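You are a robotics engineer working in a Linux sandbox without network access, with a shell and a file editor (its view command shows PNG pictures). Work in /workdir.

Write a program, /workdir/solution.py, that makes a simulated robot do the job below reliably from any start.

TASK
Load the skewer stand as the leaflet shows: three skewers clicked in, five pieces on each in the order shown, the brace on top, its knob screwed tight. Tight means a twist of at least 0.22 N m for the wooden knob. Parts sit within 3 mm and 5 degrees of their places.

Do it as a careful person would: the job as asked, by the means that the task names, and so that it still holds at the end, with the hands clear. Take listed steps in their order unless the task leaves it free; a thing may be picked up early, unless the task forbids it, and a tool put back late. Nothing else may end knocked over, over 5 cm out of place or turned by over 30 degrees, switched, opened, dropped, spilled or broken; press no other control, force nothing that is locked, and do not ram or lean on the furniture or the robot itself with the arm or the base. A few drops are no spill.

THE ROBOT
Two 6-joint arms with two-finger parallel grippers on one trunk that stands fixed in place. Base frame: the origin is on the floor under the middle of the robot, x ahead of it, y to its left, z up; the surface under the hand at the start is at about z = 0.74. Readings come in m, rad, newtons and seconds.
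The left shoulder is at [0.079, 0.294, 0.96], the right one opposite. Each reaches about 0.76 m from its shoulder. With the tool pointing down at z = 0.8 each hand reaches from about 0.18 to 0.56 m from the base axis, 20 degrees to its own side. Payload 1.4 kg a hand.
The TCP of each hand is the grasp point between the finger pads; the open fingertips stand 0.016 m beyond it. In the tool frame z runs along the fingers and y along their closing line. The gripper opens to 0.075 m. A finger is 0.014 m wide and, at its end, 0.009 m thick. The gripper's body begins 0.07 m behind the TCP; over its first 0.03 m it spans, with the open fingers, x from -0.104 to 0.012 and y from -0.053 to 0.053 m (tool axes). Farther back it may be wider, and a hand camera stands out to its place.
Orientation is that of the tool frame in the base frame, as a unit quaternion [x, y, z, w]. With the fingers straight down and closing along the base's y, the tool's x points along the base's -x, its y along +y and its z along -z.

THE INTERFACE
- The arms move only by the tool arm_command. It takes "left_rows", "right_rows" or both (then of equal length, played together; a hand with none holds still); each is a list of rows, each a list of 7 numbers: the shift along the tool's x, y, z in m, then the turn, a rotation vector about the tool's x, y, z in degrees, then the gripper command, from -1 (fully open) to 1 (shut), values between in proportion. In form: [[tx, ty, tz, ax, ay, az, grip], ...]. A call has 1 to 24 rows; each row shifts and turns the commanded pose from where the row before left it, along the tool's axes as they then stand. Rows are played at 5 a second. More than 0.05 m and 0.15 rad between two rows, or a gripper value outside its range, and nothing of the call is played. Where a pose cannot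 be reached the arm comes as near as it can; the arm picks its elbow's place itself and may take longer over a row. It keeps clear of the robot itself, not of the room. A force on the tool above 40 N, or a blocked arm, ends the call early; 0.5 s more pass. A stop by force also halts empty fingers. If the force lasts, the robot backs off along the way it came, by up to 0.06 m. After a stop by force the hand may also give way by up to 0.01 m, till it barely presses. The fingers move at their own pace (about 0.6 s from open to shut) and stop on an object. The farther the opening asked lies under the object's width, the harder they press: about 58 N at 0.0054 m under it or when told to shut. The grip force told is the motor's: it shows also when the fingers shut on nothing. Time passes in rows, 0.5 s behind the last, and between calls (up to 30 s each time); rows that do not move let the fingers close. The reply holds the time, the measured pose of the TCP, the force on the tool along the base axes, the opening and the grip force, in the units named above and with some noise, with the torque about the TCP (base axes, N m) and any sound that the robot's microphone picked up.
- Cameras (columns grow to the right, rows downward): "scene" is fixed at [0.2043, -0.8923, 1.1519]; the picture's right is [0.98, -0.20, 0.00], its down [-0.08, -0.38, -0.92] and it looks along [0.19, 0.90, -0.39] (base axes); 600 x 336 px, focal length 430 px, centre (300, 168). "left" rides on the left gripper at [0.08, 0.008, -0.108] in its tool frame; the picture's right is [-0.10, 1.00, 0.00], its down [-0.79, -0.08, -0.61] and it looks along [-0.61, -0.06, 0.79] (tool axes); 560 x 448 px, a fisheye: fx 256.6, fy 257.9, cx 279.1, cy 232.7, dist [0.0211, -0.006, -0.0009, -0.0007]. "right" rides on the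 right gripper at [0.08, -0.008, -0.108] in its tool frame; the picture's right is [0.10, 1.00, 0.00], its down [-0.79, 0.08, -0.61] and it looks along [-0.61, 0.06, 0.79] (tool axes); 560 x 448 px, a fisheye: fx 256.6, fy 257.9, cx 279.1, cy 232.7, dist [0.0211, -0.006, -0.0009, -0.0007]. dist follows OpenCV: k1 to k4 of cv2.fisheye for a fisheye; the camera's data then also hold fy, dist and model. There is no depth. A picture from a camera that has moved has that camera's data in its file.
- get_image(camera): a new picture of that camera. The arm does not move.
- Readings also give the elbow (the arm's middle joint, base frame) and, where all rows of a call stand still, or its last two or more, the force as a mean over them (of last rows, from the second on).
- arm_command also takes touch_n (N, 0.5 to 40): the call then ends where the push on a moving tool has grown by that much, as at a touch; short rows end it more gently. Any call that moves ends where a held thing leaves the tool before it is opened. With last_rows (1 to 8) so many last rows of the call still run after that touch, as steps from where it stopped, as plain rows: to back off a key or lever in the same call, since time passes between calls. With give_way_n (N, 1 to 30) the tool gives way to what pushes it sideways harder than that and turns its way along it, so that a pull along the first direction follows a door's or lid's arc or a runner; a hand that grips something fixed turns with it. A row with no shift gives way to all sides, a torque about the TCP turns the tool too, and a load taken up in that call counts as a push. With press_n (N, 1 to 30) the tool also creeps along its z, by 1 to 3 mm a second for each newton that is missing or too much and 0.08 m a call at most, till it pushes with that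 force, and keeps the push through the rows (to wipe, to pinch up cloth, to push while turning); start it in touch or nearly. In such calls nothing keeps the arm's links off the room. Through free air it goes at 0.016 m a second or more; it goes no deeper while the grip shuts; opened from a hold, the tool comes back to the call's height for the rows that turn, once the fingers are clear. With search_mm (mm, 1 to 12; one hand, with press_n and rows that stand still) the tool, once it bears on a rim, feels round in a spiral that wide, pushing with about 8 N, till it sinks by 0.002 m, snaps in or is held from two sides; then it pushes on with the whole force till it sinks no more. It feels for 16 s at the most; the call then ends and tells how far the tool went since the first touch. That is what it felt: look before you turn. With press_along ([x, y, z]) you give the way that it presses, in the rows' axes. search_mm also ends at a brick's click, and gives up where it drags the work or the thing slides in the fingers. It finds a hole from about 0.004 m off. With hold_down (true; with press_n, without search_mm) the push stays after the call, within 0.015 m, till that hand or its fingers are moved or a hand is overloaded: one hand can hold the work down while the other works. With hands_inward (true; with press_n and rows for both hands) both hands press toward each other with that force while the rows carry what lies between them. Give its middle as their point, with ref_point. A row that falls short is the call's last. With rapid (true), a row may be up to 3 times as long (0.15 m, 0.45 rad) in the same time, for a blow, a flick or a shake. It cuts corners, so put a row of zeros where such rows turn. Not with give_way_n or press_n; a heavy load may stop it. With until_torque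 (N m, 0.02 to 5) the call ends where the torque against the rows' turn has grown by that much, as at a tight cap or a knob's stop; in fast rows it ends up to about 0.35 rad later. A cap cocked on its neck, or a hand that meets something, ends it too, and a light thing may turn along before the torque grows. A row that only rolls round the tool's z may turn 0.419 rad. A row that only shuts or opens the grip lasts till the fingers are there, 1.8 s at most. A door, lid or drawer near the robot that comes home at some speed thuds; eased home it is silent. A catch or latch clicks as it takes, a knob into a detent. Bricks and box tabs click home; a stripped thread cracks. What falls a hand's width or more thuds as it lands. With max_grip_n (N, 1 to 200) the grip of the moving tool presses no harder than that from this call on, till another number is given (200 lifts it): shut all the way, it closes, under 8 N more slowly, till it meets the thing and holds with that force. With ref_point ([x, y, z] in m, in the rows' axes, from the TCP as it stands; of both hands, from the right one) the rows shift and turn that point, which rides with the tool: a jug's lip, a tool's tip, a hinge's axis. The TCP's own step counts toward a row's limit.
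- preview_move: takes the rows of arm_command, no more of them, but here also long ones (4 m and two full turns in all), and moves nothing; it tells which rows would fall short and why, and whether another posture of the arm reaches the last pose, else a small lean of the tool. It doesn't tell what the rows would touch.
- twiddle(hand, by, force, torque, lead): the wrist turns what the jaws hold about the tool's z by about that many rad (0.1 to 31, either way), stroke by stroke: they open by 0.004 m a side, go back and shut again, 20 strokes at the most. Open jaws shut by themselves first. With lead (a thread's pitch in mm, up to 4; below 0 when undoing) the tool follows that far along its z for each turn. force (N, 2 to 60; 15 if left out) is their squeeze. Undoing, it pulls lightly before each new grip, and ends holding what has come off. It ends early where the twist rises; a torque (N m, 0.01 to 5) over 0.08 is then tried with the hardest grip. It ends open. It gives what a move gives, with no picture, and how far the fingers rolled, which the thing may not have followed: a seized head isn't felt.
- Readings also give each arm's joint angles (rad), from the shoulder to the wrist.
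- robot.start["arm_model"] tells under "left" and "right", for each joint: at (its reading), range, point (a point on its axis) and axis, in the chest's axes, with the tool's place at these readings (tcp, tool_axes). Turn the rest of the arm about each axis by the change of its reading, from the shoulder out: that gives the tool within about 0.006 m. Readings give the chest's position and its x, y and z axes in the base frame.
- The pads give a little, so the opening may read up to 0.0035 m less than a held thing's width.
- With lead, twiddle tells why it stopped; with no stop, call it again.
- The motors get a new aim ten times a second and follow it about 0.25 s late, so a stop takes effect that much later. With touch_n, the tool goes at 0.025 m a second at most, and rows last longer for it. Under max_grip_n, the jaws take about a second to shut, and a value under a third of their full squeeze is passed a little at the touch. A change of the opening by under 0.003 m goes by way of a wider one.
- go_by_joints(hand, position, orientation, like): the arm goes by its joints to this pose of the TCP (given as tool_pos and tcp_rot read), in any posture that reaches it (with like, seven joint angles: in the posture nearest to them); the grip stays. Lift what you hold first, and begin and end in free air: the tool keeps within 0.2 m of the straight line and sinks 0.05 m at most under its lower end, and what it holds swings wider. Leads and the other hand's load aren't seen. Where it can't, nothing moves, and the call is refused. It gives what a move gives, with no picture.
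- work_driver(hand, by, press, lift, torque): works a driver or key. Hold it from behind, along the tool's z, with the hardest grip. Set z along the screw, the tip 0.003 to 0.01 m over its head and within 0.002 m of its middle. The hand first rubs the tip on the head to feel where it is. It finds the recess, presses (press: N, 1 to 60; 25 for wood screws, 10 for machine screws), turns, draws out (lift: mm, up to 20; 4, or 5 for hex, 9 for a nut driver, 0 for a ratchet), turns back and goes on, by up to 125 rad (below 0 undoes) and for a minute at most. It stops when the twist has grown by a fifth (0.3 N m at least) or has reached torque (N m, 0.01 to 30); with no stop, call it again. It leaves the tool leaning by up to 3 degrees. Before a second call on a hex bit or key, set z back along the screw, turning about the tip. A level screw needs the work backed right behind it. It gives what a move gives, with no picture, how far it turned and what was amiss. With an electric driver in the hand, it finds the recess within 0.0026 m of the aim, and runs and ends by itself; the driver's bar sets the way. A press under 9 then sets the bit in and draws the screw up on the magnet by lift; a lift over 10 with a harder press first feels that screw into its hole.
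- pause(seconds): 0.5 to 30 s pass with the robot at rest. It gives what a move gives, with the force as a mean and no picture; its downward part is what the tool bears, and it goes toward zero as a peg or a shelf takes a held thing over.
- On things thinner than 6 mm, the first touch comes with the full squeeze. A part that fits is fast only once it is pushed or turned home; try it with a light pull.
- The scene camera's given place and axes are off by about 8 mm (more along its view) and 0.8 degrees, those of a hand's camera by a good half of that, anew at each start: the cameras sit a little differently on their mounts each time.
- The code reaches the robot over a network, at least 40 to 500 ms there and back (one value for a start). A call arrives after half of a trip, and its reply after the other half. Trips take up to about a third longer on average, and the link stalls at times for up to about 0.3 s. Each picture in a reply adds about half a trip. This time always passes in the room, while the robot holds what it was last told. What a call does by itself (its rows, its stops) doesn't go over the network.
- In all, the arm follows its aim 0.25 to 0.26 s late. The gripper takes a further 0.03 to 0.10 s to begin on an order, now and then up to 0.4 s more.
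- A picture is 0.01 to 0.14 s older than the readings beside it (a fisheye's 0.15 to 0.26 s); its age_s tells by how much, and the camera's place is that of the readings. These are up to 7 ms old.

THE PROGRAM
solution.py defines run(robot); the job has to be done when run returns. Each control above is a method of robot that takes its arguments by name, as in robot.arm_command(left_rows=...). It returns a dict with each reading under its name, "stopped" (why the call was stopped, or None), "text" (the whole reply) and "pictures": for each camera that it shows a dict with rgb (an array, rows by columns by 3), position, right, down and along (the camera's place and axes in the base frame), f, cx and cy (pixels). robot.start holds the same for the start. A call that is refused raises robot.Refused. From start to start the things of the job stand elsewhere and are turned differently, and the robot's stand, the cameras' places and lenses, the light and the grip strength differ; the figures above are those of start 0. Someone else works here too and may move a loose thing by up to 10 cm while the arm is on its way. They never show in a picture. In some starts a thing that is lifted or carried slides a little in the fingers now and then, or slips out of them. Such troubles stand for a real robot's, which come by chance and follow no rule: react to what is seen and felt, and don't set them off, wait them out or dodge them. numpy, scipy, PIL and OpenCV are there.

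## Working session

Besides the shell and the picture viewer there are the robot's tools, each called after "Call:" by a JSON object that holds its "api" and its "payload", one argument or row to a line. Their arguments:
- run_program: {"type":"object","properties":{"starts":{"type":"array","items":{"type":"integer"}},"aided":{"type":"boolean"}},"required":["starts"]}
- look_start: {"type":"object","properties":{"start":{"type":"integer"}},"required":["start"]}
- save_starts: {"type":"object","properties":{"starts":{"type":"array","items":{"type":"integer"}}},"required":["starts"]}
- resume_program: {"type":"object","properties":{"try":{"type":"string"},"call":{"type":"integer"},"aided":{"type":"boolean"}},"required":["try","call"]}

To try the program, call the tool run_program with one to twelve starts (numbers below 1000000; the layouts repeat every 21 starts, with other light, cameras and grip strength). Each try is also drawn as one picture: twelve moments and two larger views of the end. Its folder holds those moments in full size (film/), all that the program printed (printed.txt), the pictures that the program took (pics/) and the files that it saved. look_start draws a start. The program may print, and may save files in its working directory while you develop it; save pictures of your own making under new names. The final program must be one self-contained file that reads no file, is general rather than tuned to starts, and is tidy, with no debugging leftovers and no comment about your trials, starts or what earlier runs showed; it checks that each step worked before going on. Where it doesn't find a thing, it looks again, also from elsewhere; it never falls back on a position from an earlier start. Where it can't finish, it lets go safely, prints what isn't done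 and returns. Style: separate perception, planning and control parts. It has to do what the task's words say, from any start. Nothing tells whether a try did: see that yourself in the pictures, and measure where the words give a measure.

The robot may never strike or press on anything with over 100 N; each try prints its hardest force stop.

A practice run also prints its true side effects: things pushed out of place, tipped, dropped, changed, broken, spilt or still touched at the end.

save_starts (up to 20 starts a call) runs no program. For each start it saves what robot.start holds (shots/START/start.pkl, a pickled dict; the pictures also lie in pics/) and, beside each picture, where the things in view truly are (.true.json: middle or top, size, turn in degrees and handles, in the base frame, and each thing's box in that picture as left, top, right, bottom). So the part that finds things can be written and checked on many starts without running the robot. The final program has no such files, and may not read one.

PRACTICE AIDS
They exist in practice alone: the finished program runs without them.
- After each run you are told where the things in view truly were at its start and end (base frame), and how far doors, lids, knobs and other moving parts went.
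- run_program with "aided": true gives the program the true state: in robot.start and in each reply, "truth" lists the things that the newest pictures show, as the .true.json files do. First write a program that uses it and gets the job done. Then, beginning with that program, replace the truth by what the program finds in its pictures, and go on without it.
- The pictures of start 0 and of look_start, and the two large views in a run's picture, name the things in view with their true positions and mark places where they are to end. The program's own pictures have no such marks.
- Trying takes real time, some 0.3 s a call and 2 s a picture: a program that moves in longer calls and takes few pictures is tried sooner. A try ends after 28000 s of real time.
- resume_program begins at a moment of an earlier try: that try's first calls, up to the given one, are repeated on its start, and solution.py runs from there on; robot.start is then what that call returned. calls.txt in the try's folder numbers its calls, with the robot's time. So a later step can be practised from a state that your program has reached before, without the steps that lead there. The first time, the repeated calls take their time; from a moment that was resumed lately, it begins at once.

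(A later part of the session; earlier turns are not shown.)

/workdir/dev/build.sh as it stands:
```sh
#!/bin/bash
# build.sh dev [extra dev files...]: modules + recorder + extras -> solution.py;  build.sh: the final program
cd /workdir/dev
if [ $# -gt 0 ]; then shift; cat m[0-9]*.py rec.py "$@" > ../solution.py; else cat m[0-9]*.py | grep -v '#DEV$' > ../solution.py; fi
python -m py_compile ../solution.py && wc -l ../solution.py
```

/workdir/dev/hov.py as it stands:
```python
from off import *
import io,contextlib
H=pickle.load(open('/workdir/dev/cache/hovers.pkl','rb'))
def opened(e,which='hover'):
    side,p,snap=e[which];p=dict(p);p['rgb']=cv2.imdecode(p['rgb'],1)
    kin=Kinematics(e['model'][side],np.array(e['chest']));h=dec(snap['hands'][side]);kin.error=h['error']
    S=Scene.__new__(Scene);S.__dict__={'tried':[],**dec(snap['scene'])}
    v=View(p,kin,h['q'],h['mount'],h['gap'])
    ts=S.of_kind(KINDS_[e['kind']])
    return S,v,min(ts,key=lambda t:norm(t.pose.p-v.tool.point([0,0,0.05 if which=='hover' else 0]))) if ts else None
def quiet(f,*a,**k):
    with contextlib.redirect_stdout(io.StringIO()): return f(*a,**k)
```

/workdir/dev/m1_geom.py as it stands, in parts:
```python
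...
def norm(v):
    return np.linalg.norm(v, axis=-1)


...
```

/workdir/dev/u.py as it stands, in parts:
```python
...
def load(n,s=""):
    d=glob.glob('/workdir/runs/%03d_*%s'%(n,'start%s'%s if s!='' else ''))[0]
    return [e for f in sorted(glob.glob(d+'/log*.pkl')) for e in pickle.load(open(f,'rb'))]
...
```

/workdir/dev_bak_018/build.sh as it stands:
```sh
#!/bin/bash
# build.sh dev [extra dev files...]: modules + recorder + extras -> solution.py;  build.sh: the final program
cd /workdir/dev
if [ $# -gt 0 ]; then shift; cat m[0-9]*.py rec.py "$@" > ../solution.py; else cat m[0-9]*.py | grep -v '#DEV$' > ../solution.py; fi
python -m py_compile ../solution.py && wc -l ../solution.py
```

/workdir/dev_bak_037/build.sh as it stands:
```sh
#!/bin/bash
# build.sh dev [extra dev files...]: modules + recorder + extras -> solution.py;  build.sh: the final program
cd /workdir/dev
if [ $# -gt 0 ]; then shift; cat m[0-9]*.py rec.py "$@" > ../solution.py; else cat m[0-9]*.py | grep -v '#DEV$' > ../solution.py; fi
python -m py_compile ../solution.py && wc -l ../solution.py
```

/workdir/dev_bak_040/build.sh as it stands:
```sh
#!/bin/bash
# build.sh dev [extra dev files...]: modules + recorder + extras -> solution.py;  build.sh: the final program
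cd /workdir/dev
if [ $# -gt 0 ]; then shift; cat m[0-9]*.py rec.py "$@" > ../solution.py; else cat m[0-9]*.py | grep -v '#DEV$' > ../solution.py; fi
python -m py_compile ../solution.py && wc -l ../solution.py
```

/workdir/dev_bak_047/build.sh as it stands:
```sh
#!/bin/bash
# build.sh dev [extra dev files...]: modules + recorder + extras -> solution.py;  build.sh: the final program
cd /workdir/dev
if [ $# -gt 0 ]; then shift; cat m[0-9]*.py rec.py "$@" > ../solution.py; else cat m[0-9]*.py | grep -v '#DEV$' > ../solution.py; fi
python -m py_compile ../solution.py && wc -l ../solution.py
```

```bash
cd /workdir/dev; cat t95.py | head -50; ls cache | grep -i t95; ls *.pkl cache/*.pkl | grep -v "scene_\|search_" | head -30; ./build.sh dev
```

```text
# examine on all cached hovers; prints the odd ones and draws them
from hov import *
import sys
from multiprocessing import Pool
def one(i):
    e=H[i];S,v,t=opened(e)
    if t is None or norm(t.pose.p-v.tool.p)>0.09: return None
    was=t.pose
    buf=io.StringIO()
    with contextlib.redirect_stdout(buf):
        S.update(v)
        seen=S.examine(v,t) if t in S.loose else None
    gone=t not in S.loose
    p=seen or was
    turn_=min(angle_between(p.axis,was.axis),np.pi if t.kind is KNOB else angle_between(-p.axis,was.axis))/DEG
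    sight=unit(was.p-v.pose.p);d=p.p-was.p
    return dict(i=i,gone=gone,turn=turn_,deep=d@sight/MM,side=norm(d-sight*(d@sight))/MM,text=' '.join(l.strip() for l in buf.getvalue().splitlines() if not l.strip().startswith('new')),p=(p.p,p.R),was=(was.p,was.R),facing=facing(v,was))
if __name__=='__main__':
    ids=eval(sys.argv[2]) if len(sys.argv)>2 else range(len(H))
    R=[r for r in Pool(2).map(one,ids) if r];pickle.dump(R,open('cache/ex_%s.pkl'%sys.argv[1],'wb'))
    for r in R:
        e=H[r['i']]
        if r['gone'] or r['turn']>15 or abs(r['deep'])>9 or r['side']>9 or len(sys.argv)>2: print(r['i'],e['run'],e['start'],e['call'],e['kind'],'GONE'*r['gone'],'turn %.0f deep %.0f side %.0f face %.2f'%(r['turn'],r['deep'],r['side'],r['facing']),r['text'][:110])
cache/at.pkl
cache/colours.pkl
cache/ex_new.pkl
cache/ex_old.pkl
cache/hovers.pkl
cache/ihc.pkl
cache/inhand.pkl
cache/inhand2.pkl
cache/knobs.pkl
cache/prev2.pkl
cache/reach.pkl
cache/sk_436.pkl
cache/sk_438.pkl
cache/sk_7.pkl
cache/skins.pkl
cache/stock_a.pkl
cache/stock_b.pkl
cache/stock_c.pkl
cache/wood.pkl
pose5.pkl
pose5b.pkl
2733 ../solution.py
```

```bash
cd /workdir/dev; time OMP_NUM_THREADS=1 timeout 560 python t95.py n49 2>&1 | tail -40
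```

```text
21 37 223 169 pork GONE turn 0 deep 0 side 0 face 0.75 gone pork [521.06  -65.64  754.048]
41 37 226 270 pickle GONE turn 0 deep 0 side 0 face 0.63 gone pickle [502.49  298.264 749.459]
43 37 226 292 pickle  turn 40 deep 5 side 5 face 0.25 ways ['24: 0.58', '27: 0.60', '2: 0.82'] examine [-0.596  0.867 -5.572] tilt 2 agree 0.82
73 37 228 186 pork GONE turn 0 deep 0 side 0 face 0.43 gone pork [455.208 338.446 752.564]
77 37 228 279 pickle  turn 0 deep 2 side 10 face 0.38 ways ['0: 0.81', '0: 0.81', '79: 0.59', '44: 0.53', '2: 0.46'] examine [-1.836  6.307 -1.043] tilt 0 agree 0.8
80 37 228 346 sausage  turn 0 deep -3 side 9 face 0.67 ways ['3: 0.85', '3: 0.85', '6: 0.83', '3: 0.82', '82: 0.51'] examine [-0.385  5.039 -1.315] tilt 3 agree 0.85
84 37 228 440 pineapple GONE turn 0 deep 0 side 0 face 0.53 gone pineapple [405.869 354.065 750.031]
99 37 229 332 sausage  turn 0 deep 1 side 9 face 0.33 ways ['3: 0.74', '1: 0.79', '82: 0.52', '5: 0.75', '3: 0.70'] examine [-2.879  4.94   0.132] tilt 1 agree 0.79
106 41 421 125 onion GONE turn 0 deep 0 side 0 face 0.54 gone onion [390.79  227.032 759.396]
108 41 421 143 onion  turn 0 deep -1 side 14 face 0.72 ways ['4: 0.88', '4: 0.89', '4: 0.89', '5: 0.88', '90: 0.73'] examine [-2.065 10.412  0.   ] tilt 4 agree 0.89
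127 41 422 241 pork GONE turn 0 deep 0 side 0 face 0.33 gone pork [635.447 -41.633 752.814]
156 41 423 430 knob GONE turn 0 deep 0 side 0 face 0.74 gone knob [ 554.443 -400.903  767.   ]
184 41 425 264 sausage  turn 21 deep 3 side 1 face 0.82 ways ['39: 0.66', '39: 0.67', '25: 0.88', '99: 0.74', '8: 0.40'] examine [-1.376  2.47  -3.046] tilt 25 agree 
187 41 425 306 sausage  turn 17 deep -1 side 5 face 0.99 ways ['2: 0.63', '3: 0.63', '3: 0.65', '17: 0.75', '77: 0.67'] examine [ 1.388 -4.803  3.613] tilt 17 agree 0.
209 41 437 115 onion GONE turn 0 deep 0 side 0 face 0.53 gone onion [585.962 288.965 758.949]
215 41 437 178 onion  turn 0 deep 0 side 10 face 0.65 ways ['3: 0.92', '3: 0.92', '3: 0.92', '3: 0.91', '82: 0.75'] examine [-3.108  7.513  0.   ] tilt 3 agree 0.92
269 47 502 222 pork GONE turn 0 deep 0 side 0 face 0.08 gone pork [663.603 195.2   760.164]
276 47 503 153 onion  turn 16 deep 5 side 5 face 0.97 ways ['24: 0.67', '23: 0.66', '11: 0.77'] examine [-3.568  0.67  -3.245] tilt 11 agree 0.77
282 47 503 254 pickle GONE turn 0 deep 0 side 0 face 0.63 gone pickle [414.14  142.886 760.027]
284 47 503 278 pickle  turn 0 deep 10 side 13 face 0.64 ways ['2: 0.92', '2: 0.91', '2: 0.93', '3: 0.93', '84: 0.59'] examine [ 12.622 -11.366  -1.485] tilt 2 agree 0
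299 47 504 132 onion GONE turn 0 deep 0 side 0 face 0.61 gone onion [264.029 313.396 748.458]
300 47 504 134 onion  turn 0 deep -1 side 15 face 0.96 ways ['6: 0.41', '3: 0.55', '2: 0.54', '3: 0.56', '87: 0.57'] examine [-8.482 11.971  2.188] tilt 3 agree 0.55
308 47 504 238 onion  turn 0 deep -1 side 10 face 0.81 ways ['4: 0.91', '4: 0.91', '4: 0.91', '6: 0.90', '79: 0.70'] examine [6.459 4.923 0.   ] tilt 4 agree 0.91
316 47 504 427 sausage  turn 20 deep 1 side 3 face 0.64 ways ['9: 0.61', '8: 0.61', '20: 0.71', '91: 0.63', '10: 0.65'] examine [ 0.394 -2.741  0.576] tilt 20 agree 0
328 47 505 166 onion  turn 0 deep -3 side 12 face 0.81 ways ['4: 0.89', '4: 0.89', '6: 0.90', '4: 0.88', '75: 0.68'] examine [-4.749  8.947  0.   ] tilt 4 agree 0.89
384 47 508 217 pork  turn 90 deep -5 side 3 face 0.37 ways ['8: 0.45', '8: 0.47', '3: 0.59', '90: 0.64', '10: 0.59'] examine [-4.176  3.869  1.946] tilt 90 agree 0.
385 47 508 225 pork  turn 90 deep 8 side 3 face 0.97 ways ['81: 0.59', '82: 0.58', '2: 0.79', '88: 0.77', '155: 0.72'] examine [-2.637  8.26  -1.815] tilt 2 agree 
404 47 509 223 pickle GONE turn 0 deep 0 side 0 face 0.66 gone pickle [602.453 226.256 749.507]
409 47 509 308 sausage  turn 29 deep -0 side 4 face 0.96 ways ['43: 0.42', '36: 0.60', '23: 0.79', '88: 0.57', '3: 0.45'] examine [-3.271  1.034 -2.809] tilt 23 agree 
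418 47 509 525 knob  turn 36 deep 3 side 3 face 0.56 ways ['82: 0.39', '83: 0.41', '106: 0.77', '6: 0.34', '175: 0.30', '22: 0.38'] examine [ 0.408  1.67  -0.91 ] 
419 47 509 527 knob  turn 21 deep 2 side 4 face 0.38 ways ['100: 0.72', '100: 0.73', '103: 0.83', '4: 0.39', '175: 0.32', '30: 0.34'] examine [ 0.987  2.869 -0.202
421 47 509 557 knob  turn 27 deep 4 side 2 face 0.38 ways ['98: 0.69', '98: 0.70', '106: 0.76', '2: 0.31', '177: 0.31', '41: 0.33'] examine [-1.715 -2.441  0.273] 
425 47 509 643 knob  turn 21 deep 2 side 1 face 0.37 ways ['104: 0.74', '104: 0.74', '108: 0.72', '2: 0.36', '176: 0.37', '32: 0.44'] examine [-0.598 -1.327  0.25 
428 47 509 674 knob  turn 37 deep 6 side 10 face 0.02 ways ['67: 0.30', '75: 0.33', '94: 0.58', '10: 0.51', '172: 0.37', '26: 0.39'] examine [-4.905 -9.512 -2.254] 
real	1m42.886s
user	3m14.855s
sys	0m0.940s
```

```bash
cd /workdir/dev; cat > _a.py <<'E'
import pickle,numpy as np
A={r['i']:r for r in pickle.load(open('cache/ex_new.pkl','rb'))};B={r['i']:r for r in pickle.load(open('cache/ex_n49.pkl','rb'))}
for i in A:
    if i in B:
        d=np.linalg.norm(A[i]['p'][0]-B[i]['p'][0])*1000;t=np.degrees(np.arccos(min(1,abs(A[i]['p'][1][:,2]@B[i]['p'][1][:,2]))))
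        if d>2.5 or t>6 or A[i]['gone']!=B[i]['gone']: print(i,'%.1f %.0f'%(d,t),'\n   ',A[i]['text'][:130],'\n   ',B[i]['text'][:130])
print(len(A),len(B))
E
python _a.py
```

```text
5 467
```

```bash
cd /workdir/dev; sed -i 's/ex_new/ex_old/' _a.py; python _a.py | tail -70
```

```text
304 7.0 0 
    ways ['5: 0.77', '4: 0.80'] examine [-2.333 -1.026  0.   ] tilt 5 agree 0.77 
    ways ['5: 0.77', '5: 0.79', '4: 0.80'] examine [-3.099 -0.658  0.   ] tilt 5 agree 0.79
305 7.4 0 
    ways ['7: 0.75', '7: 0.79', '11: 0.72', '84: 0.48'] examine [ 0.234 -0.668 -0.   ] tilt 7 agree 0.75 
    ways ['7: 0.75', '7: 0.74', '7: 0.79', '10: 0.73', '88: 0.62'] examine [-0.509  0.017 -0.   ] tilt 7 agree 0.75
306 10.3 0 
    ways ['2: 0.70', '4: 0.75'] examine [ -1.868   1.759 -10.349] tilt 2 agree 0.70 
    ways ['2: 0.70', '2: 0.70', '4: 0.75'] examine [-1.405  2.293  0.   ] tilt 2 agree 0.70
307 2.6 0 
    ways ['4: 0.78', '6: 0.76'] examine [ 2.213  4.127 -2.06 ] tilt 4 agree 0.78 
    ways ['4: 0.78', '5: 0.78', '6: 0.76'] examine [ 1.871  3.94  10.349] tilt 5 agree 0.78
316 1.6 12 
    ways ['9: 0.61', '28: 0.46', '91: 0.64', '10: 0.65'] examine [ 0.435 -2.684 -1.482] tilt 9 agree 0.61 
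    ways ['9: 0.61', '8: 0.61', '20: 0.71', '91: 0.63', '10: 0.65'] examine [ 0.394 -2.741  0.576] tilt 20 agree 0.71
325 8.0 0 
    ways ['5: 0.74', '5: 0.76', '5: 0.72', '89: 0.65'] examine [-1.91   5.581 -0.588] tilt 5 agree 0.74 
    ways ['5: 0.74', '4: 0.67', '5: 0.76', '3: 0.69', '88: 0.60'] examine [-2.319  4.862 -0.588] tilt 5 agree 0.74
326 10.0 0 
    ways ['4: 0.77', '2: 0.77', '6: 0.76', '85: 0.63'] examine [  0.355  -0.926 -10.058] tilt 4 agree 0.77 
    ways ['4: 0.77', '4: 0.78', '2: 0.77', '7: 0.74', '84: 0.63'] examine [-0.381 -1.512  0.   ] tilt 4 agree 0.78
327 3.0 0 
    ways ['2: 0.81', '3: 0.77', '8: 0.74', '87: 0.58'] examine [ 0.236  2.522 -2.801] tilt 2 agree 0.81 
    ways ['2: 0.81', '2: 0.81', '3: 0.77', '5: 0.77', '90: 0.63'] examine [ 0.081  2.318 10.058] tilt 2 agree 0.81
409 2.6 11 
    ways ['43: 0.42', '96: 0.38', '24: 0.56', '12: 0.60'] examine [-4.168 -1.083 -4.77 ] tilt 12 agree 0.60 
    ways ['43: 0.42', '36: 0.60', '23: 0.79', '88: 0.57', '3: 0.45'] examine [-3.271  1.034 -2.809] tilt 23 agree 0.79
417 7.1 0 
    ways ['180: 0.90', '7: 0.90', '7: 0.88', '70: 0.39'] examine [ 3.737 -2.276 -0.269] tilt 180 agree 0.90 
    
418 5.2 24 
    ways ['82: 0.39', '86: 0.38', '174: 0.30', '159: 0.25'] examine [-0.644 -0.056 -0.7  ] tilt 82 agree 0.39 
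    ways ['82: 0.39', '83: 0.41', '106: 0.77', '6: 0.34', '175: 0.30', '22: 0.38'] examine [ 0.408  1.67  -0.91 ] tilt 106 agree 0.77
420 0.0 0 
    gone knob [353.918 170.197 768.064] 
    
421 1.9 8 
    ways ['98: 0.69', '97: 0.68', '177: 0.30', '158: 0.36'] examine [-1.169 -1.555  0.192] tilt 98 agree 0.69 
    ways ['98: 0.69', '98: 0.70', '106: 0.76', '2: 0.31', '177: 0.31', '41: 0.33'] examine [-1.715 -2.441  0.273] tilt 106 agree 0.76
422 0.0 0 
    gone knob [353.481 169.715 768.023] 
    
423 0.0 0 
    gone knob [354.023 169.579 769.471] 
    
424 0.0 0 
    gone knob [355.41  173.236 769.172] 
    
427 6.1 21 
    ways ['68: 0.67', '67: 0.75', '10: 0.74', '8: 0.72'] examine [0.23  6.096 1.057] tilt 67 agree 0.75 
    
428 7.1 86 
    ways ['67: 0.30', '74: 0.35', '174: 0.44', '164: 0.46'] examine [ -2.693  -3.285 -13.664] tilt 164 agree 0.46 
    ways ['67: 0.30', '75: 0.33', '94: 0.58', '10: 0.51', '172: 0.37', '26: 0.39'] examine [-4.905 -9.512 -2.254] tilt 94 agree 0.58
429 11.6 81 
    ways ['176: 0.26', '81: 0.52', '176: 0.27', '160: 0.16'] examine [ 0.965 -6.233 11.99 ] tilt 81 agree 0.52 
    
430 0.0 0 
    gone knob [271.697 216.061 768.39 ] 
    
449 9.6 0 
    ways ['5: 0.69', '13: 0.78'] examine [ 4.482  4.653 -9.659] tilt 13 agree 0.78 
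    ways ['5: 0.69', '7: 0.68', '13: 0.78'] examine [2.131 3.844 3.132] tilt 13 agree 0.78
450 4.1 0 
    ways ['5: 0.68', '5: 0.67'] examine [ 1.498  2.477 -0.196] tilt 5 agree 0.68 
    ways ['5: 0.68', '5: 0.67', '5: 0.67'] examine [ 0.476  1.971 -0.196] tilt 5 agree 0.68
451 4.8 0 
    ways ['3: 0.85', '3: 0.85'] examine [2.294 0.351 0.   ] tilt 3 agree 0.85 
    ways ['3: 0.85', '4: 0.84', '3: 0.85'] examine [1.793 0.274 0.   ] tilt 3 agree 0.85
467 467
```

Call:
{"api": "run_program", "payload": {
  "starts": [539,560,581,542,563,522,523,524,525,526,527,528]
}}

```text
start 539: the program ran to its end; ended at 1146 s after 561 calls; force stops 0; side effects: none; picture: runs/049_start539/film.png
truly, at the start (base frame, m): skewer stand middle [0.427, -0.112, 0.831], turned -90.0 degrees; three-armed brace middle [0.376, -0.421, 0.773], turned -84.0 degrees; red onion piece middle [0.296, 0.292, 0.749], turned 52.0 degrees; red onion piece middle [0.637, 0.266, 0.749], turned -24.0 degrees; red onion piece middle [0.416, 0.298, 0.749], turned 90.0 degrees; pork cube middle [0.431, 0.11, 0.763], turned 3.0 degrees; pork cube middle [0.551, 0.074, 0.763], turned -158.0 degrees; pork cube middle [0.243, 0.024, 0.753], turned 5.0 degrees; pickle chunk middle [0.431, 0.226, 0.759], turned -129.0 degrees; pickle chunk middle [0.501, 0.302, 0.749], turned 96.0 degrees; pickle chunk middle [0.368, 0.233, 0.759], turned 52.0 degrees; smoked sausage chunk middle [0.615, 0.182, 0.751], turned -56.0 degrees; smoked sausage chunk middle [0.644, 0.124, 0.751], turned -99.0 degrees; smoked sausage chunk middle [0.566, -0.03, 0.751], turned 99.0 degrees; pineapple chunk middle [0.478, 0.057, 0.76], turned 92.0 degrees; pineapple chunk middle [0.351, 0.307,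 0.75], turned -83.0 degrees
truly, at the end (base frame, m): skewer stand middle [0.427, -0.112, 0.831], turned -90.0 degrees; three-armed brace middle [0.41, -0.112, 0.902], turned -90.0 degrees; red onion piece middle [0.459, -0.166, 0.779], turned 36.0 degrees; red onion piece middle [0.362, -0.113, 0.779], turned -43.0 degrees; red onion piece middle [0.458, -0.056, 0.779], turned 66.0 degrees; pork cube middle [0.459, -0.166, 0.802], turned 31.0 degrees; pork cube middle [0.459, -0.057, 0.802], turned 134.0 degrees; pork cube middle [0.362, -0.114, 0.802], turned 136.0 degrees; pickle chunk middle [0.362, -0.112, 0.825], turned 169.0 degrees; pickle chunk middle [0.459, -0.057, 0.825], turned 42.0 degrees; pickle chunk middle [0.46, -0.167, 0.825], turned 27.0 degrees; smoked sausage chunk middle [0.364, -0.112, 0.846], turned -128.0 degrees; smoked sausage chunk middle [0.46, -0.056, 0.846], turned -110.0 degrees; smoked sausage chunk middle [0.459, -0.166, 0.846], turned 56.0 degrees; pineapple chunk middle [0.458, -0.167, 0.867], turned 107.0 degrees; pineapple chunk middle [0.362, -0.111, 0.867], turned -150.0 degrees
 2.65 0.92] [ 0.28 -0.17 -0.43] agree 0.73
    miss [1.07 2.21] height 17.6 lean 1.7
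      aim [1.21 1.36] twist 0.0 height 6.6
      aim [-1.37 -0.21] twist 0.0 height 7.3
      aim [ 0.1  -0.24] twist 0.0 height 7.1
    in hand [ 0.76  0.07 -0.04] [-0.94  1.07  1.02] agree 0.81
    stand [-0.89  3.86  1.12] [ 0.28 -0.07 -0.41] agree 0.67
    miss [-0.97  2.72] height 7.7 lean 0.8
      aim [-0.97  2.72] twist 0.0 height 7.7
      aim [-0.59  0.17] twist 0.0 height 8.1
      aim [ 1.18 -0.36] twist 0.0 height 8.1
      aim [0.16 0.23] twist 0.0 height 8.6
    in hand [0.09 0.28 1.02] [ 0.32 24.96  5.07] agree 0.89
    stand [-0.58  3.61  1.14] [ 0.2  -0.12 -0.38] agree 0.67
    miss [ 0.46 -1.43] height 7.9 lean 1.2
      aim [ 0.46 -1.43] twist 0.0 height 7.9
      aim [ 0.8  -0.51] twist 0.0 height 8.0
      aim [-0.88  0.87] twist 0.0 height 8.0
      aim [1.65 0.29] twist 0.0 height 7.8
      aim [-0.52  0.28] twist 0.0 height 8.1
    dipped 1.2 off [ 0.15 -0.44] F [-1.1 -0.3  1. ]
    thread: below mouth 1.2 then 5.7 [ 1.  -0.9  0.6]
    stand [-0.16 -1.04  1.86] [-0.06  0.11  0.08] agree 0.69
    shows 0.8372822
    stand [-1.34  2.15  1.1 ] [ 0.45  0.03 -0.38] agree 0.47
[487] tighten right angle 3.32 tilt 5 [ 431.42 -111.45  945.09]
    stroke [ 431.44 -111.53  204.01] F [ 1.3  0.4 -2.4] M [-0.01  0.08  0.04]
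    stroke [ 431.46 -111.53  202.  ] F [3.  2.2 0.6] M [-0.17  0.41  0.05]
    stroke [ 431.25 -111.86  201.48] F [5.  1.9 0.7] M [-0.23  0.61  0.06]
    stroke [ 431.32 -111.3   202.13] F [ 2.9  1.5 -0.1] M [-0.12  0.28  0.03]
    stroke [ 431.51 -111.58  203.3 ] F [2.  2.4 0.6] M [-0.01 -0.04  0.01]
    stroke [ 430.92 -111.38  200.58] F [2.5 1.3 0. ] M [-0.03  0.05  0.02]
    stroke [ 430.97 -110.52  200.27] F [ 2.1  1.9 -1. ] M [-0.04  0.12  0.04]
    stroke [ 431.18 -112.09  201.09] F [ 0.8  0.5 -0.8] M [ 0.02 -0.07  0.02]
    stroke [ 431.15 -110.99  200.5 ] F [5.4 2.8 0.4] M [-0.31  0.66  0.04]
    stroke [ 430.74 -110.63  198.03] F [2.3 1.4 0.3] M [-0.02  0.06  0.07]
    > 551 stopped in row 13 (right hand): the torque grew by the amount asked; the commanded pose is now the measured on
    stroke [ 430.53 -110.42  197.96] F [0.7 0.5 0.8] M [-0.29  0.45 -0.02]
      twist 0.04 [-0.19  0.34  0.02] az 32.9
      twist 0.17 [-0.17  0.25  0.15] az 32.8
      twist 0.29 [-0.14  0.2   0.27] az 32.7
      twist 0.34 [-0.07  0.19  0.32] az 32.3
      twist 0.40 [-0.02  0.09  0.38] az 31.6
The stand is loaded and its knob is tight.
peak MB 392

start 560: the program ran to its end; ended at 1150 s after 565 calls; force stops 0; side effects: none; picture: runs/049_start560/film.png
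truly, at the start (base frame, m): skewer stand middle [0.427, -0.112, 0.831], turned -90.0 degrees; three-armed brace middle [0.376, -0.421, 0.773], turned -84.0 degrees; red onion piece middle [0.296, 0.292, 0.749], turned 52.0 degrees; red onion piece middle [0.637, 0.266, 0.749], turned -24.0 degrees; red onion piece middle [0.416, 0.298, 0.749], turned 90.0 degrees; pork cube middle [0.431, 0.11, 0.763], turned 3.0 degrees; pork cube middle [0.551, 0.074, 0.763], turned -158.0 degrees; pork cube middle [0.243, 0.024, 0.753], turned 5.0 degrees; pickle chunk middle [0.431, 0.226, 0.759], turned -129.0 degrees; pickle chunk middle [0.501, 0.302, 0.749], turned 96.0 degrees; pickle chunk middle [0.368, 0.233, 0.759], turned 52.0 degrees; smoked sausage chunk middle [0.615, 0.182, 0.751], turned -56.0 degrees; smoked sausage chunk middle [0.644, 0.124, 0.751], turned -99.0 degrees; smoked sausage chunk middle [0.566, -0.03, 0.751], turned 99.0 degrees; pineapple chunk middle [0.478, 0.057, 0.76], turned 92.0 degrees; pineapple chunk middle [0.351, 0.307, 0.75], turned -83.0 degrees
truly, at the end (base frame, m): skewer stand middle [0.427, -0.112, 0.831], turned -90.0 degrees; three-armed brace middle [0.41, -0.111, 0.902], turned -90.0 degrees; red onion piece middle [0.459, -0.167, 0.779], turned 31.0 degrees; red onion piece middle [0.362, -0.112, 0.779], turned -57.0 degrees; red onion piece middle [0.459, -0.057, 0.779], turned 56.0 degrees; pork cube middle [0.458, -0.167, 0.802], turned 31.0 degrees; pork cube middle [0.457, -0.055, 0.802], turned 136.0 degrees; pork cube middle [0.363, -0.113, 0.802], turned 123.0 degrees; pickle chunk middle [0.458, -0.056, 0.825], turned -164.0 degrees; pickle chunk middle [0.362, -0.111, 0.825], turned 22.0 degrees; pickle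 chunk middle [0.458, -0.167, 0.825], turned 22.0 degrees; smoked sausage chunk middle [0.363, -0.112, 0.846], turned -123.0 degrees; smoked sausage chunk middle [0.459, -0.056, 0.846], turned -114.0 degrees; smoked sausage chunk middle [0.46, -0.167, 0.846], turned 60.0 degrees; pineapple chunk middle [0.459, -0.167, 0.867], turned 118.0 degrees; pineapple chunk middle [0.363, -0.112, 0.867], turned -61.0 degrees
ht 4.6 lean 0.7
      aim [0.21 1.38] twist 0.0 height 4.6
      aim [-1.81 -0.16] twist 0.0 height 5.0
      aim [ 1.02 -0.76] twist 0.0 height 2.5
      aim [-1.6   0.64] twist 0.0 height 3.7
      aim [-0.49 -0.28] twist 0.0 height 3.0
    dipped 6.3 off [ 0.14 -0.36] F [-0.1 -0.5  0.2]
    thread: below mouth 6.3 then 5.4 [-1.  -3.1  0. ]
    stand [1.55 2.9  1.42] [ 0.48 -0.31 -0.23] agree 0.61
    shows 0.730481
    stand [-0.72  1.47  1.45] [-0.39 -0.27 -0.4 ] agree 0.49
[476] tighten right angle 3.32 tilt 5 [ 431.62 -108.99  945.45]
    stroke [ 432.06 -110.23  204.77] F [ 2.1  0.6 -0.7] M [-0.06  0.08  0.02]
    stroke [ 431.28 -109.82  203.02] F [2.8 0.4 0.3] M [ 0.02 -0.01  0.04]
    stroke [ 432.18 -110.55  204.36] F [ 1.5  1.3 -0.5] M [ 0.05 -0.09  0.07]
    stroke [ 431.2  -109.85  200.14] F [ 0.4 -0.9 -1.2] M [ 0.08 -0.13  0.03]
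    stroke [ 431.47 -110.64  201.08] F [2.2 0.5 0.2] M [0.03 0.01 0.05]
    stroke [ 431.61 -111.31  200.03] F [ 0.3  0.7 -1.1] M [-0.12  0.15  0.06]
    stroke [ 431.42 -109.59  200.88] F [1.  0.7 1.5] M [ 0.07 -0.04  0.03]
    stroke [ 430.31 -109.35  197.52] F [-0.5  1.1 -2.3] M [ 0.01 -0.03  0.07]
    stroke [ 431.6  -110.93  198.6 ] F [-1.6  0.8 -2.2] M [ 0.22 -0.66  0.03]
    stroke [ 430.77 -110.45  198.04] F [ 1.3  1.1 -0.7] M [-0.12  0.28  0.02]
    > 539 stopped in row 3 (right hand): the torque grew by the amount asked; the commanded pose is now the measured one
    stroke [ 434.22 -111.11  198.64] F [-0.9 -0.6  2.1] M [ 0.29 -0.61 -0.04]
      twist 0.08 [ 0.27 -0.47  0.04] az -154.5
      twist 0.12 [ 0.08 -0.2   0.08] az -155.0
      twist 0.09 [-0.09  0.22  0.05] az -155.9
      twist 0.06 [0.   0.13 0.02] az -157.1
      twist 0.10 [0.   0.05 0.06] az -157.9
      twist 0.10 [-0.08  0.34  0.06] az -159.0
      twist 0.07 [0.01 0.07 0.03] az -159.6
      twist 0.10 [ 0.08 -0.05  0.06] az -161.0
      twist 0.08 [-0.08  0.22  0.04] az -161.6
      twist 0.08 [-0.15  0.47  0.04] az -162.5
      twist 0.10 [-0.03  0.16  0.06] az -163.6
      twist 0.06 [-0.13  0.47  0.02] az -164.3
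    > 556 stopped in row 10 (right hand): the torque grew by the amount asked; the commanded pose is now the measured on
    stroke [ 431.36 -110.2   195.96] F [0.  0.9 0.8] M [-0.17  0.15 -0.06]
      twist 0.11 [-0.04  0.09  0.05] az 49.9
      twist 0.20 [-0.09  0.12  0.14] az 49.8
      twist 0.31 [-0.12  0.18  0.25] az 49.7
      twist 0.43 [-0.2   0.22  0.37] az 49.3
The stand is loaded and its knob is tight.
peak MB 393

start 581: the program ran to its end; ended at 1078 s after 595 calls; force stops 0; side effects: none; picture: runs/049_start581/film.png
truly, at the start (base frame, m): skewer stand middle [0.427, -0.112, 0.831], turned -90.0 degrees; three-armed brace middle [0.376, -0.421, 0.773], turned -84.0 degrees; red onion piece middle [0.296, 0.292, 0.749], turned 52.0 degrees; red onion piece middle [0.637, 0.266, 0.749], turned -24.0 degrees; red onion piece middle [0.416, 0.298, 0.749], turned 90.0 degrees; pork cube middle [0.431, 0.11, 0.763], turned 3.0 degrees; pork cube middle [0.551, 0.074, 0.763], turned -158.0 degrees; pork cube middle [0.243, 0.024, 0.753], turned 5.0 degrees; pickle chunk middle [0.431, 0.226, 0.759], turned -129.0 degrees; pickle chunk middle [0.501, 0.302, 0.749], turned 96.0 degrees; pickle chunk middle [0.368, 0.233, 0.759], turned 52.0 degrees; smoked sausage chunk middle [0.615, 0.182, 0.751], turned -56.0 degrees; smoked sausage chunk middle [0.644, 0.124, 0.751], turned -99.0 degrees; smoked sausage chunk middle [0.566, -0.03, 0.751], turned 99.0 degrees; pineapple chunk middle [0.478, 0.057, 0.76], turned 92.0 degrees; pineapple chunk middle [0.351, 0.307, 0.75], turned -83.0 degrees
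truly, at the end (base frame, m): skewer stand middle [0.427, -0.112, 0.831], turned -90.0 degrees; three-armed brace middle [0.41, -0.112, 0.902], turned -90.0 degrees; red onion piece middle [0.459, -0.167, 0.779], turned 15.0 degrees; red onion piece middle [0.363, -0.112, 0.779], turned -44.0 degrees; red onion piece middle [0.458, -0.056, 0.779], turned 64.0 degrees; pork cube middle [0.46, -0.167, 0.802], turned 31.0 degrees; pork cube middle [0.46, -0.056, 0.802], turned 135.0 degrees; pork cube middle [0.362, -0.112, 0.802], turned 133.0 degrees; pickle chunk middle [0.459, -0.057, 0.825], turned -170.0 degrees; pickle chunk middle [0.363, -0.112, 0.825], turned 58.0 degrees; pickle chunk middle [0.458, -0.167, 0.825], turned 23.0 degrees; smoked sausage chunk middle [0.46, -0.167, 0.846], turned -98.0 degrees; smoked sausage chunk middle [0.364, -0.113, 0.846], turned -123.0 degrees; smoked sausage chunk middle [0.459, -0.057, 0.846], turned 89.0 degrees; pineapple chunk middle [0.459, -0.166, 0.867], turned 106.0 degrees; pineapple chunk middle [0.362, -0.113, 0.867], turned -149.0 degrees
1.45] agree 0.98
    set down [-3.47  0.26  2.01]
[495 841s] knob right [ 313.27 -261.73  767.  ] to [ 431.88 -112.12  944.  ] cost 0.22 tilt 18 hold 18
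    ways ['1: 0.91', '1: 0.91', '1: 0.91', '62: 0.74', '37: 0.75', '166: 0.40']
    examine [-3.85  0.85  0.  ] tilt 1 agree 0.91
    at [ 0.81  0.84 -0.18] [-0.51 -1.17  0.09] agree 0.90
    short [-2.34  0.22  0.87] [-0.4  0.2  0.7]
    gap 32.8 held [-0.13 -1.28  0.5 ]
    in hand [0.03 0.12 0.14] [-2.43 -0.02  0.37] agree 0.89
    stand [0.35 2.54 0.07] [ 0.06 -0.18 -0.15] agree 0.79
    miss [-1.42  3.8 ] height 20.6 lean 2.6
      aim [1.74 0.74] twist 0.0 height 8.3
      aim [1.14 0.56] twist 0.0 height 8.4
      aim [0.47 0.03] twist 0.0 height 8.8
    in hand [0.14 0.16 0.01] [-2.24  0.32 -5.67] agree 0.84
    stand [1.16 1.38 0.34] [-0.03 -0.19 -0.26] agree 0.77
    miss [ 1.51 -0.6 ] height 8.7 lean 0.1
      aim [ 1.51 -0.6 ] twist 0.0 height 8.7
      aim [-0.25 -0.51] twist 0.0 height 8.7
    dipped 3.7 off [-0.05 -0.17] F [-1.5 -1.1 -0.7]
    thread: below mouth 3.7 then 5.5 [-1.4 -1.7 -0.7]
    stand [2.54 1.71 1.45] [ 0.17 -0.58  0.51] agree 0.73
    shows 0.7525964
    stand [ 0.13 -0.57  1.41] [-0.14 -0.18 -0.16] agree 0.51
[521] tighten right angle 3.32 tilt 5 [ 431.35 -112.21  945.41]
    stroke [ 432.03 -111.33  206.26] F [1.1 1.3 1.9] M [-0.12  0.14  0.08]
    stroke [ 431.64 -109.83  202.27] F [ 1.   0.8 -0.7] M [ 0.03 -0.02  0.01]
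    stroke [ 430.74 -109.31  200.48] F [1.2 1.6 0. ] M [0.01 0.09 0.02]
    stroke [ 430.99 -110.85  201.98] F [1.7 1.4 1.1] M [-0.04  0.09  0.03]
    stroke [ 431.37 -109.95  201.3 ] F [1.2 1.1 0.2] M [ 0.07 -0.05  0.06]
    stroke [ 431.45 -109.75  201.15] F [0.8 2.2 0.7] M [0.01 0.04 0.07]
    stroke [ 432.01 -109.49  198.48] F [1.  0.7 0.2] M [ 0.17 -0.27  0.07]
    stroke [ 431.37 -110.33  199.23] F [2.5 2.  0.2] M [-0.12  0.3   0.05]
    stroke [ 430.76 -109.32  200.08] F [ 0.4  1.7 -0.6] M [-0.14  0.38  0.04]
    stroke [ 431.65 -110.22  198.29] F [4.  1.9 0.8] M [-0.13  0.38  0.1 ]
    > 585 stopped in row 12 (right hand): the torque grew by the amount asked; the commanded pose is now the measured on
    stroke [ 429.94 -109.68  197.15] F [0.  0.4 0.2] M [-0.24  0.36 -0.02]
      twist 0.08 [-0.2   0.26  0.06] az 34.4
      twist 0.15 [-0.12  0.22  0.13] az 34.3
      twist 0.22 [-0.09  0.14  0.2 ] az 34.1
      twist 0.33 [0.   0.1  0.31] az 33.7
      twist 0.38 [-0.02  0.03  0.36] az 33.2
The stand is loaded and its knob is tight.
peak MB 393

start 542: the program ran to its end; ended at 1150 s after 546 calls; force stops 0; side effects: none; picture: runs/049_start542/film.png
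truly, at the start (base frame, m): skewer stand middle [0.465, -0.07, 0.831], turned -90.0 degrees; three-armed brace middle [0.407, -0.389, 0.773], turned -69.0 degrees; red onion piece middle [0.416, 0.135, 0.759], turned -91.0 degrees; red onion piece middle [0.59, 0.293, 0.759], turned 21.0 degrees; red onion piece middle [0.297, 0.252, 0.749], turned 103.0 degrees; pork cube middle [0.671, 0.216, 0.753], turned 31.0 degrees; pork cube middle [0.663, 0.328, 0.753], turned 31.0 degrees; pork cube middle [0.302, 0.029, 0.753], turned 35.0 degrees; pickle chunk middle [0.443, 0.348, 0.749], turned -25.0 degrees; pickle chunk middle [0.626, -0.075, 0.749], turned 113.0 degrees; pickle chunk middle [0.55, 0.194, 0.759], turned 154.0 degrees; smoked sausage chunk middle [0.526, 0.348, 0.751], turned -16.0 degrees; smoked sausage chunk middle [0.365, 0.292, 0.761], turned -7.0 degrees; smoked sausage chunk middle [0.578, 0.079, 0.756], turned -174.0 degrees; pineapple chunk middle [0.338, 0.342, 0.75], turned -106.0 degrees; pineapple chunk middle [0.617, -0.008, 0.75], turned -136.0 degrees
truly, at the end (base frame, m): skewer stand middle [0.465, -0.07, 0.831], turned -90.0 degrees; three-armed brace middle [0.473, -0.084, 0.902], turned 31.0 degrees; red onion piece middle [0.497, -0.125, 0.779], turned -121.0 degrees; red onion piece middle [0.497, -0.014, 0.779], turned -4.0 degrees; red onion piece middle [0.401, -0.07, 0.779], turned -39.0 degrees; pork cube middle [0.497, -0.015, 0.802], turned -29.0 degrees; pork cube middle [0.401, -0.071, 0.802], turned -29.0 degrees; pork cube middle [0.496, -0.126, 0.802], turned -179.0 degrees; pickle chunk middle [0.497, -0.015, 0.825], turned -65.0 degrees; pickle chunk middle [0.497, -0.126, 0.825], turned 49.0 degrees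; pickle chunk middle [0.4, -0.07, 0.825], turned 161.0 degrees; smoked sausage chunk middle [0.402, -0.071, 0.846], turned -59.0 degrees; smoked sausage chunk middle [0.497, -0.126, 0.846], turned -42.0 degrees; smoked sausage chunk middle [0.497, -0.015, 0.846], turned -167.0 degrees; pineapple chunk middle [0.401, -0.07, 0.867], turned 134.0 degrees; pineapple chunk middle [0.497, -0.126, 0.867], turned -135.0 degrees
 short [ 2.41 -0.77 -0.37] [-2.7  0.8  0.1]
    gap 32.2 held [ 1.02 -0.89  1.5 ]
    in hand [-1.83  0.48  0.39] [-0.19 12.11  2.25] agree 0.73
    stand [-0.02  3.82  1.82] [0.31 0.06 0.24] agree 0.62
    miss [0.68 1.23] height 22.5 lean 1.0
      aim [-0.06  0.26] twist 0.0 height 7.7
    in hand [-1.13  0.39 -0.77] [ 0.07  0.25 -1.33] agree 0.77
    stand [1.63 1.45 2.13] [ 0.35 -0.03  0.23] agree 0.57
    miss [ 1.62 -1.01] height 8.0 lean 0.5
      aim [ 1.62 -1.01] twist 0.0 height 8.0
      aim [ 0.61 -1.67] twist 0.0 height 9.0
      aim [ 2.54 -0.61] twist 0.0 height 8.4
      aim [0.29 1.05] twist 0.0 height 8.6
      aim [-1.05 -1.37] twist 0.0 height 10.8
      aim [0.47 0.68] twist 0.0 height 11.7
    dipped 0.6 off [-0.56  1.18] F [-1.4  0.1 -1.6]
    thread: below mouth 0.6 then 4.4 [-0.4 -2.4 -3.2]
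    stand [4.48 2.45 2.02] [ 0.56 -0.56  0.66] agree 0.65
    shows 0.817068
    stand [-0.3   0.52  0.87] [ 0.32  0.29 -0.21] agree 0.55
[478] tighten right angle 2.44 tilt 15 [458.34 -73.39 944.87]
    stroke [454.96 -68.81 201.42] F [-3.4 -3.7  0.3] M [ 0.4  -0.25  0.  ]
    stroke [455.27 -69.62 206.6 ] F [-2.8 -1.8  0.3] M [ 0.13 -0.17  0.06]
    stroke [455.57 -70.17 205.16] F [-4.  -3.8 -0.8] M [ 0.43 -0.33  0.05]
    stroke [454.9 -69.4 206.6] F [-2.2 -1.4  0.4] M [-0.1   0.05  0.05]
    stroke [455.33 -70.21 204.72] F [-1.6 -2.3  0. ] M [-0.02 -0.02  0.  ]
    stroke [455.37 -69.43 203.9 ] F [-0.6 -0.9  0. ] M [-0.02  0.02  0.07]
    stroke [454.84 -69.28 202.76] F [-2.7 -2.5 -0.4] M [ 0.33 -0.33  0.07]
    stroke [454.6  -69.4  200.57] F [-1.1 -1.6 -3.1] M [ 0.09 -0.06  0.07]
    stroke [454.67 -69.4  203.09] F [-0.8 -0.3  0.2] M [0.01 0.03 0.  ]
    stroke [455.11 -69.91 202.18] F [-1.5  0.2  0.4] M [-0.09  0.14  0.06]
    stroke [454.84 -69.34 200.94] F [-0.4 -0.8 -1.7] M [-0.01  0.03  0.05]
    stroke [455.32 -69.38 201.83] F [-2.2 -1.6  0.1] M [ 0.09 -0.07  0.05]
    stroke [454.6  -69.49 201.86] F [0.  1.1 0.3] M [-0.38  0.35  0.03]
    stroke [454.73 -69.33 200.1 ] F [-0.1 -0.1  0.3] M [-0.34  0.3   0.03]
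    > 537 stopped in row 19 (right hand): the torque grew by the amount asked; the commanded pose is now the measured on
    stroke [454.   -70.38 199.02] F [ 0.3 -0.5  1.6] M [ 0.25 -0.14 -0.06]
      twist 0.13 [ 0.17 -0.04  0.07] az 73.3
      twist 0.17 [ 0.44 -0.17  0.11] az 73.1
      twist 0.30 [ 0.25 -0.08  0.24] az 73.1
      twist 0.40 [ 0.41 -0.02  0.34] az 72.6
The stand is loaded and its knob is tight.
peak MB 393

start 563: the program ran to its end; ended at 1098 s after 600 calls; force stops 0; side effects: none; picture: runs/049_start563/film.png
truly, at the start (base frame, m): skewer stand middle [0.465, -0.07, 0.831], turned -90.0 degrees; three-armed brace middle [0.407, -0.389, 0.773], turned -69.0 degrees; red onion piece middle [0.416, 0.135, 0.759], turned -91.0 degrees; red onion piece middle [0.59, 0.293, 0.759], turned 21.0 degrees; red onion piece middle [0.297, 0.252, 0.749], turned 103.0 degrees; pork cube middle [0.671, 0.216, 0.753], turned 31.0 degrees; pork cube middle [0.663, 0.328, 0.753], turned 31.0 degrees; pork cube middle [0.302, 0.029, 0.753], turned 35.0 degrees; pickle chunk middle [0.443, 0.348, 0.749], turned -25.0 degrees; pickle chunk middle [0.626, -0.075, 0.749], turned 113.0 degrees; pickle chunk middle [0.55, 0.194, 0.759], turned 154.0 degrees; smoked sausage chunk middle [0.526, 0.348, 0.751], turned -16.0 degrees; smoked sausage chunk middle [0.365, 0.292, 0.761], turned -7.0 degrees; smoked sausage chunk middle [0.578, 0.079, 0.756], turned -174.0 degrees; pineapple chunk middle [0.338, 0.342, 0.75], turned -106.0 degrees; pineapple chunk middle [0.617, -0.008, 0.75], turned -136.0 degrees
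truly, at the end (base frame, m): skewer stand middle [0.465, -0.07, 0.831], turned -90.0 degrees; three-armed brace middle [0.473, -0.084, 0.902], turned 29.0 degrees; red onion piece middle [0.496, -0.125, 0.779], turned -119.0 degrees; red onion piece middle [0.497, -0.014, 0.779], turned -17.0 degrees; red onion piece middle [0.401, -0.07, 0.779], turned -27.0 degrees; pork cube middle [0.496, -0.014, 0.802], turned -32.0 degrees; pork cube middle [0.401, -0.069, 0.802], turned -31.0 degrees; pork cube middle [0.496, -0.126, 0.802], turned -91.0 degrees; pickle chunk middle [0.498, -0.014, 0.825], turned -54.0 degrees; pickle chunk middle [0.498, -0.126, 0.825], turned 89.0 degrees; pickle chunk middle [0.402, -0.069, 0.825], turned 152.0 degrees; smoked sausage chunk middle [0.402, -0.07, 0.846], turned -61.0 degrees; smoked sausage chunk middle [0.498, -0.016, 0.846], turned -24.0 degrees; smoked sausage chunk middle [0.496, -0.125, 0.846], turned 133.0 degrees; pineapple chunk middle [0.498, -0.015, 0.867], turned 150.0 degrees; pineapple chunk middle [0.497, -0.124, 0.867], turned -135.0 degrees
0: 0.64', '1: 0.82', '175: 0.31']
    examine [-2.76 -4.3   1.38] tilt 0 agree 0.82
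    at [0.2  0.87 1.72] [-0.66 -0.38 -0.43] agree 0.83
    short [ 0.72  1.03 -2.13] [-2.8  0.6  0.7]
    gap 33.0 held [ 0.72  1.02 -2.11]
    in hand [-0.62 -0.02 -0.23] [-0.72 -0.25 -1.17] agree 0.78
    stand [-1.49  3.22  2.35] [ 0.27  0.04 -0.42] agree 0.55
    miss [-1.31  3.95] height 22.2 lean 1.2
      aim [ 1.23 -0.8 ] twist 0.0 height 9.4
      aim [-0.46  0.59] twist 0.0 height 9.8
    in hand [-0.54 -0.   -0.25] [-0.63  0.57 -0.41] agree 0.78
    stand [-0.66  2.06  1.91] [ 0.15 -0.04 -0.3 ] agree 0.57
    miss [0.33 0.26] height 10.3 lean 0.9
      aim [0.33 0.26] twist 0.0 height 10.3
    dipped 1.9 off [-0.34 -0.35] F [-0.8  0.2 -1. ]
    thread: below mouth 1.9 then 4.4 [-1.6 -3.2 -1.7]
    pulled 1.4 [-1.2 -3.3 -8.7]
    stand [ 1.81 -0.33  2.67] [ 0.04 -0.05 -0.36] agree 0.61
    shows 0.8161377
    stand [1.6  1.7  2.51] [ 0.43 -0.   -0.82] agree 0.55
[530] tighten right angle 2.44 tilt 15 [460.09 -71.55 946.5 ]
    stroke [456.35 -69.47 202.22] F [-4.4 -3.8  0.4] M [ 0.56 -0.42  0.01]
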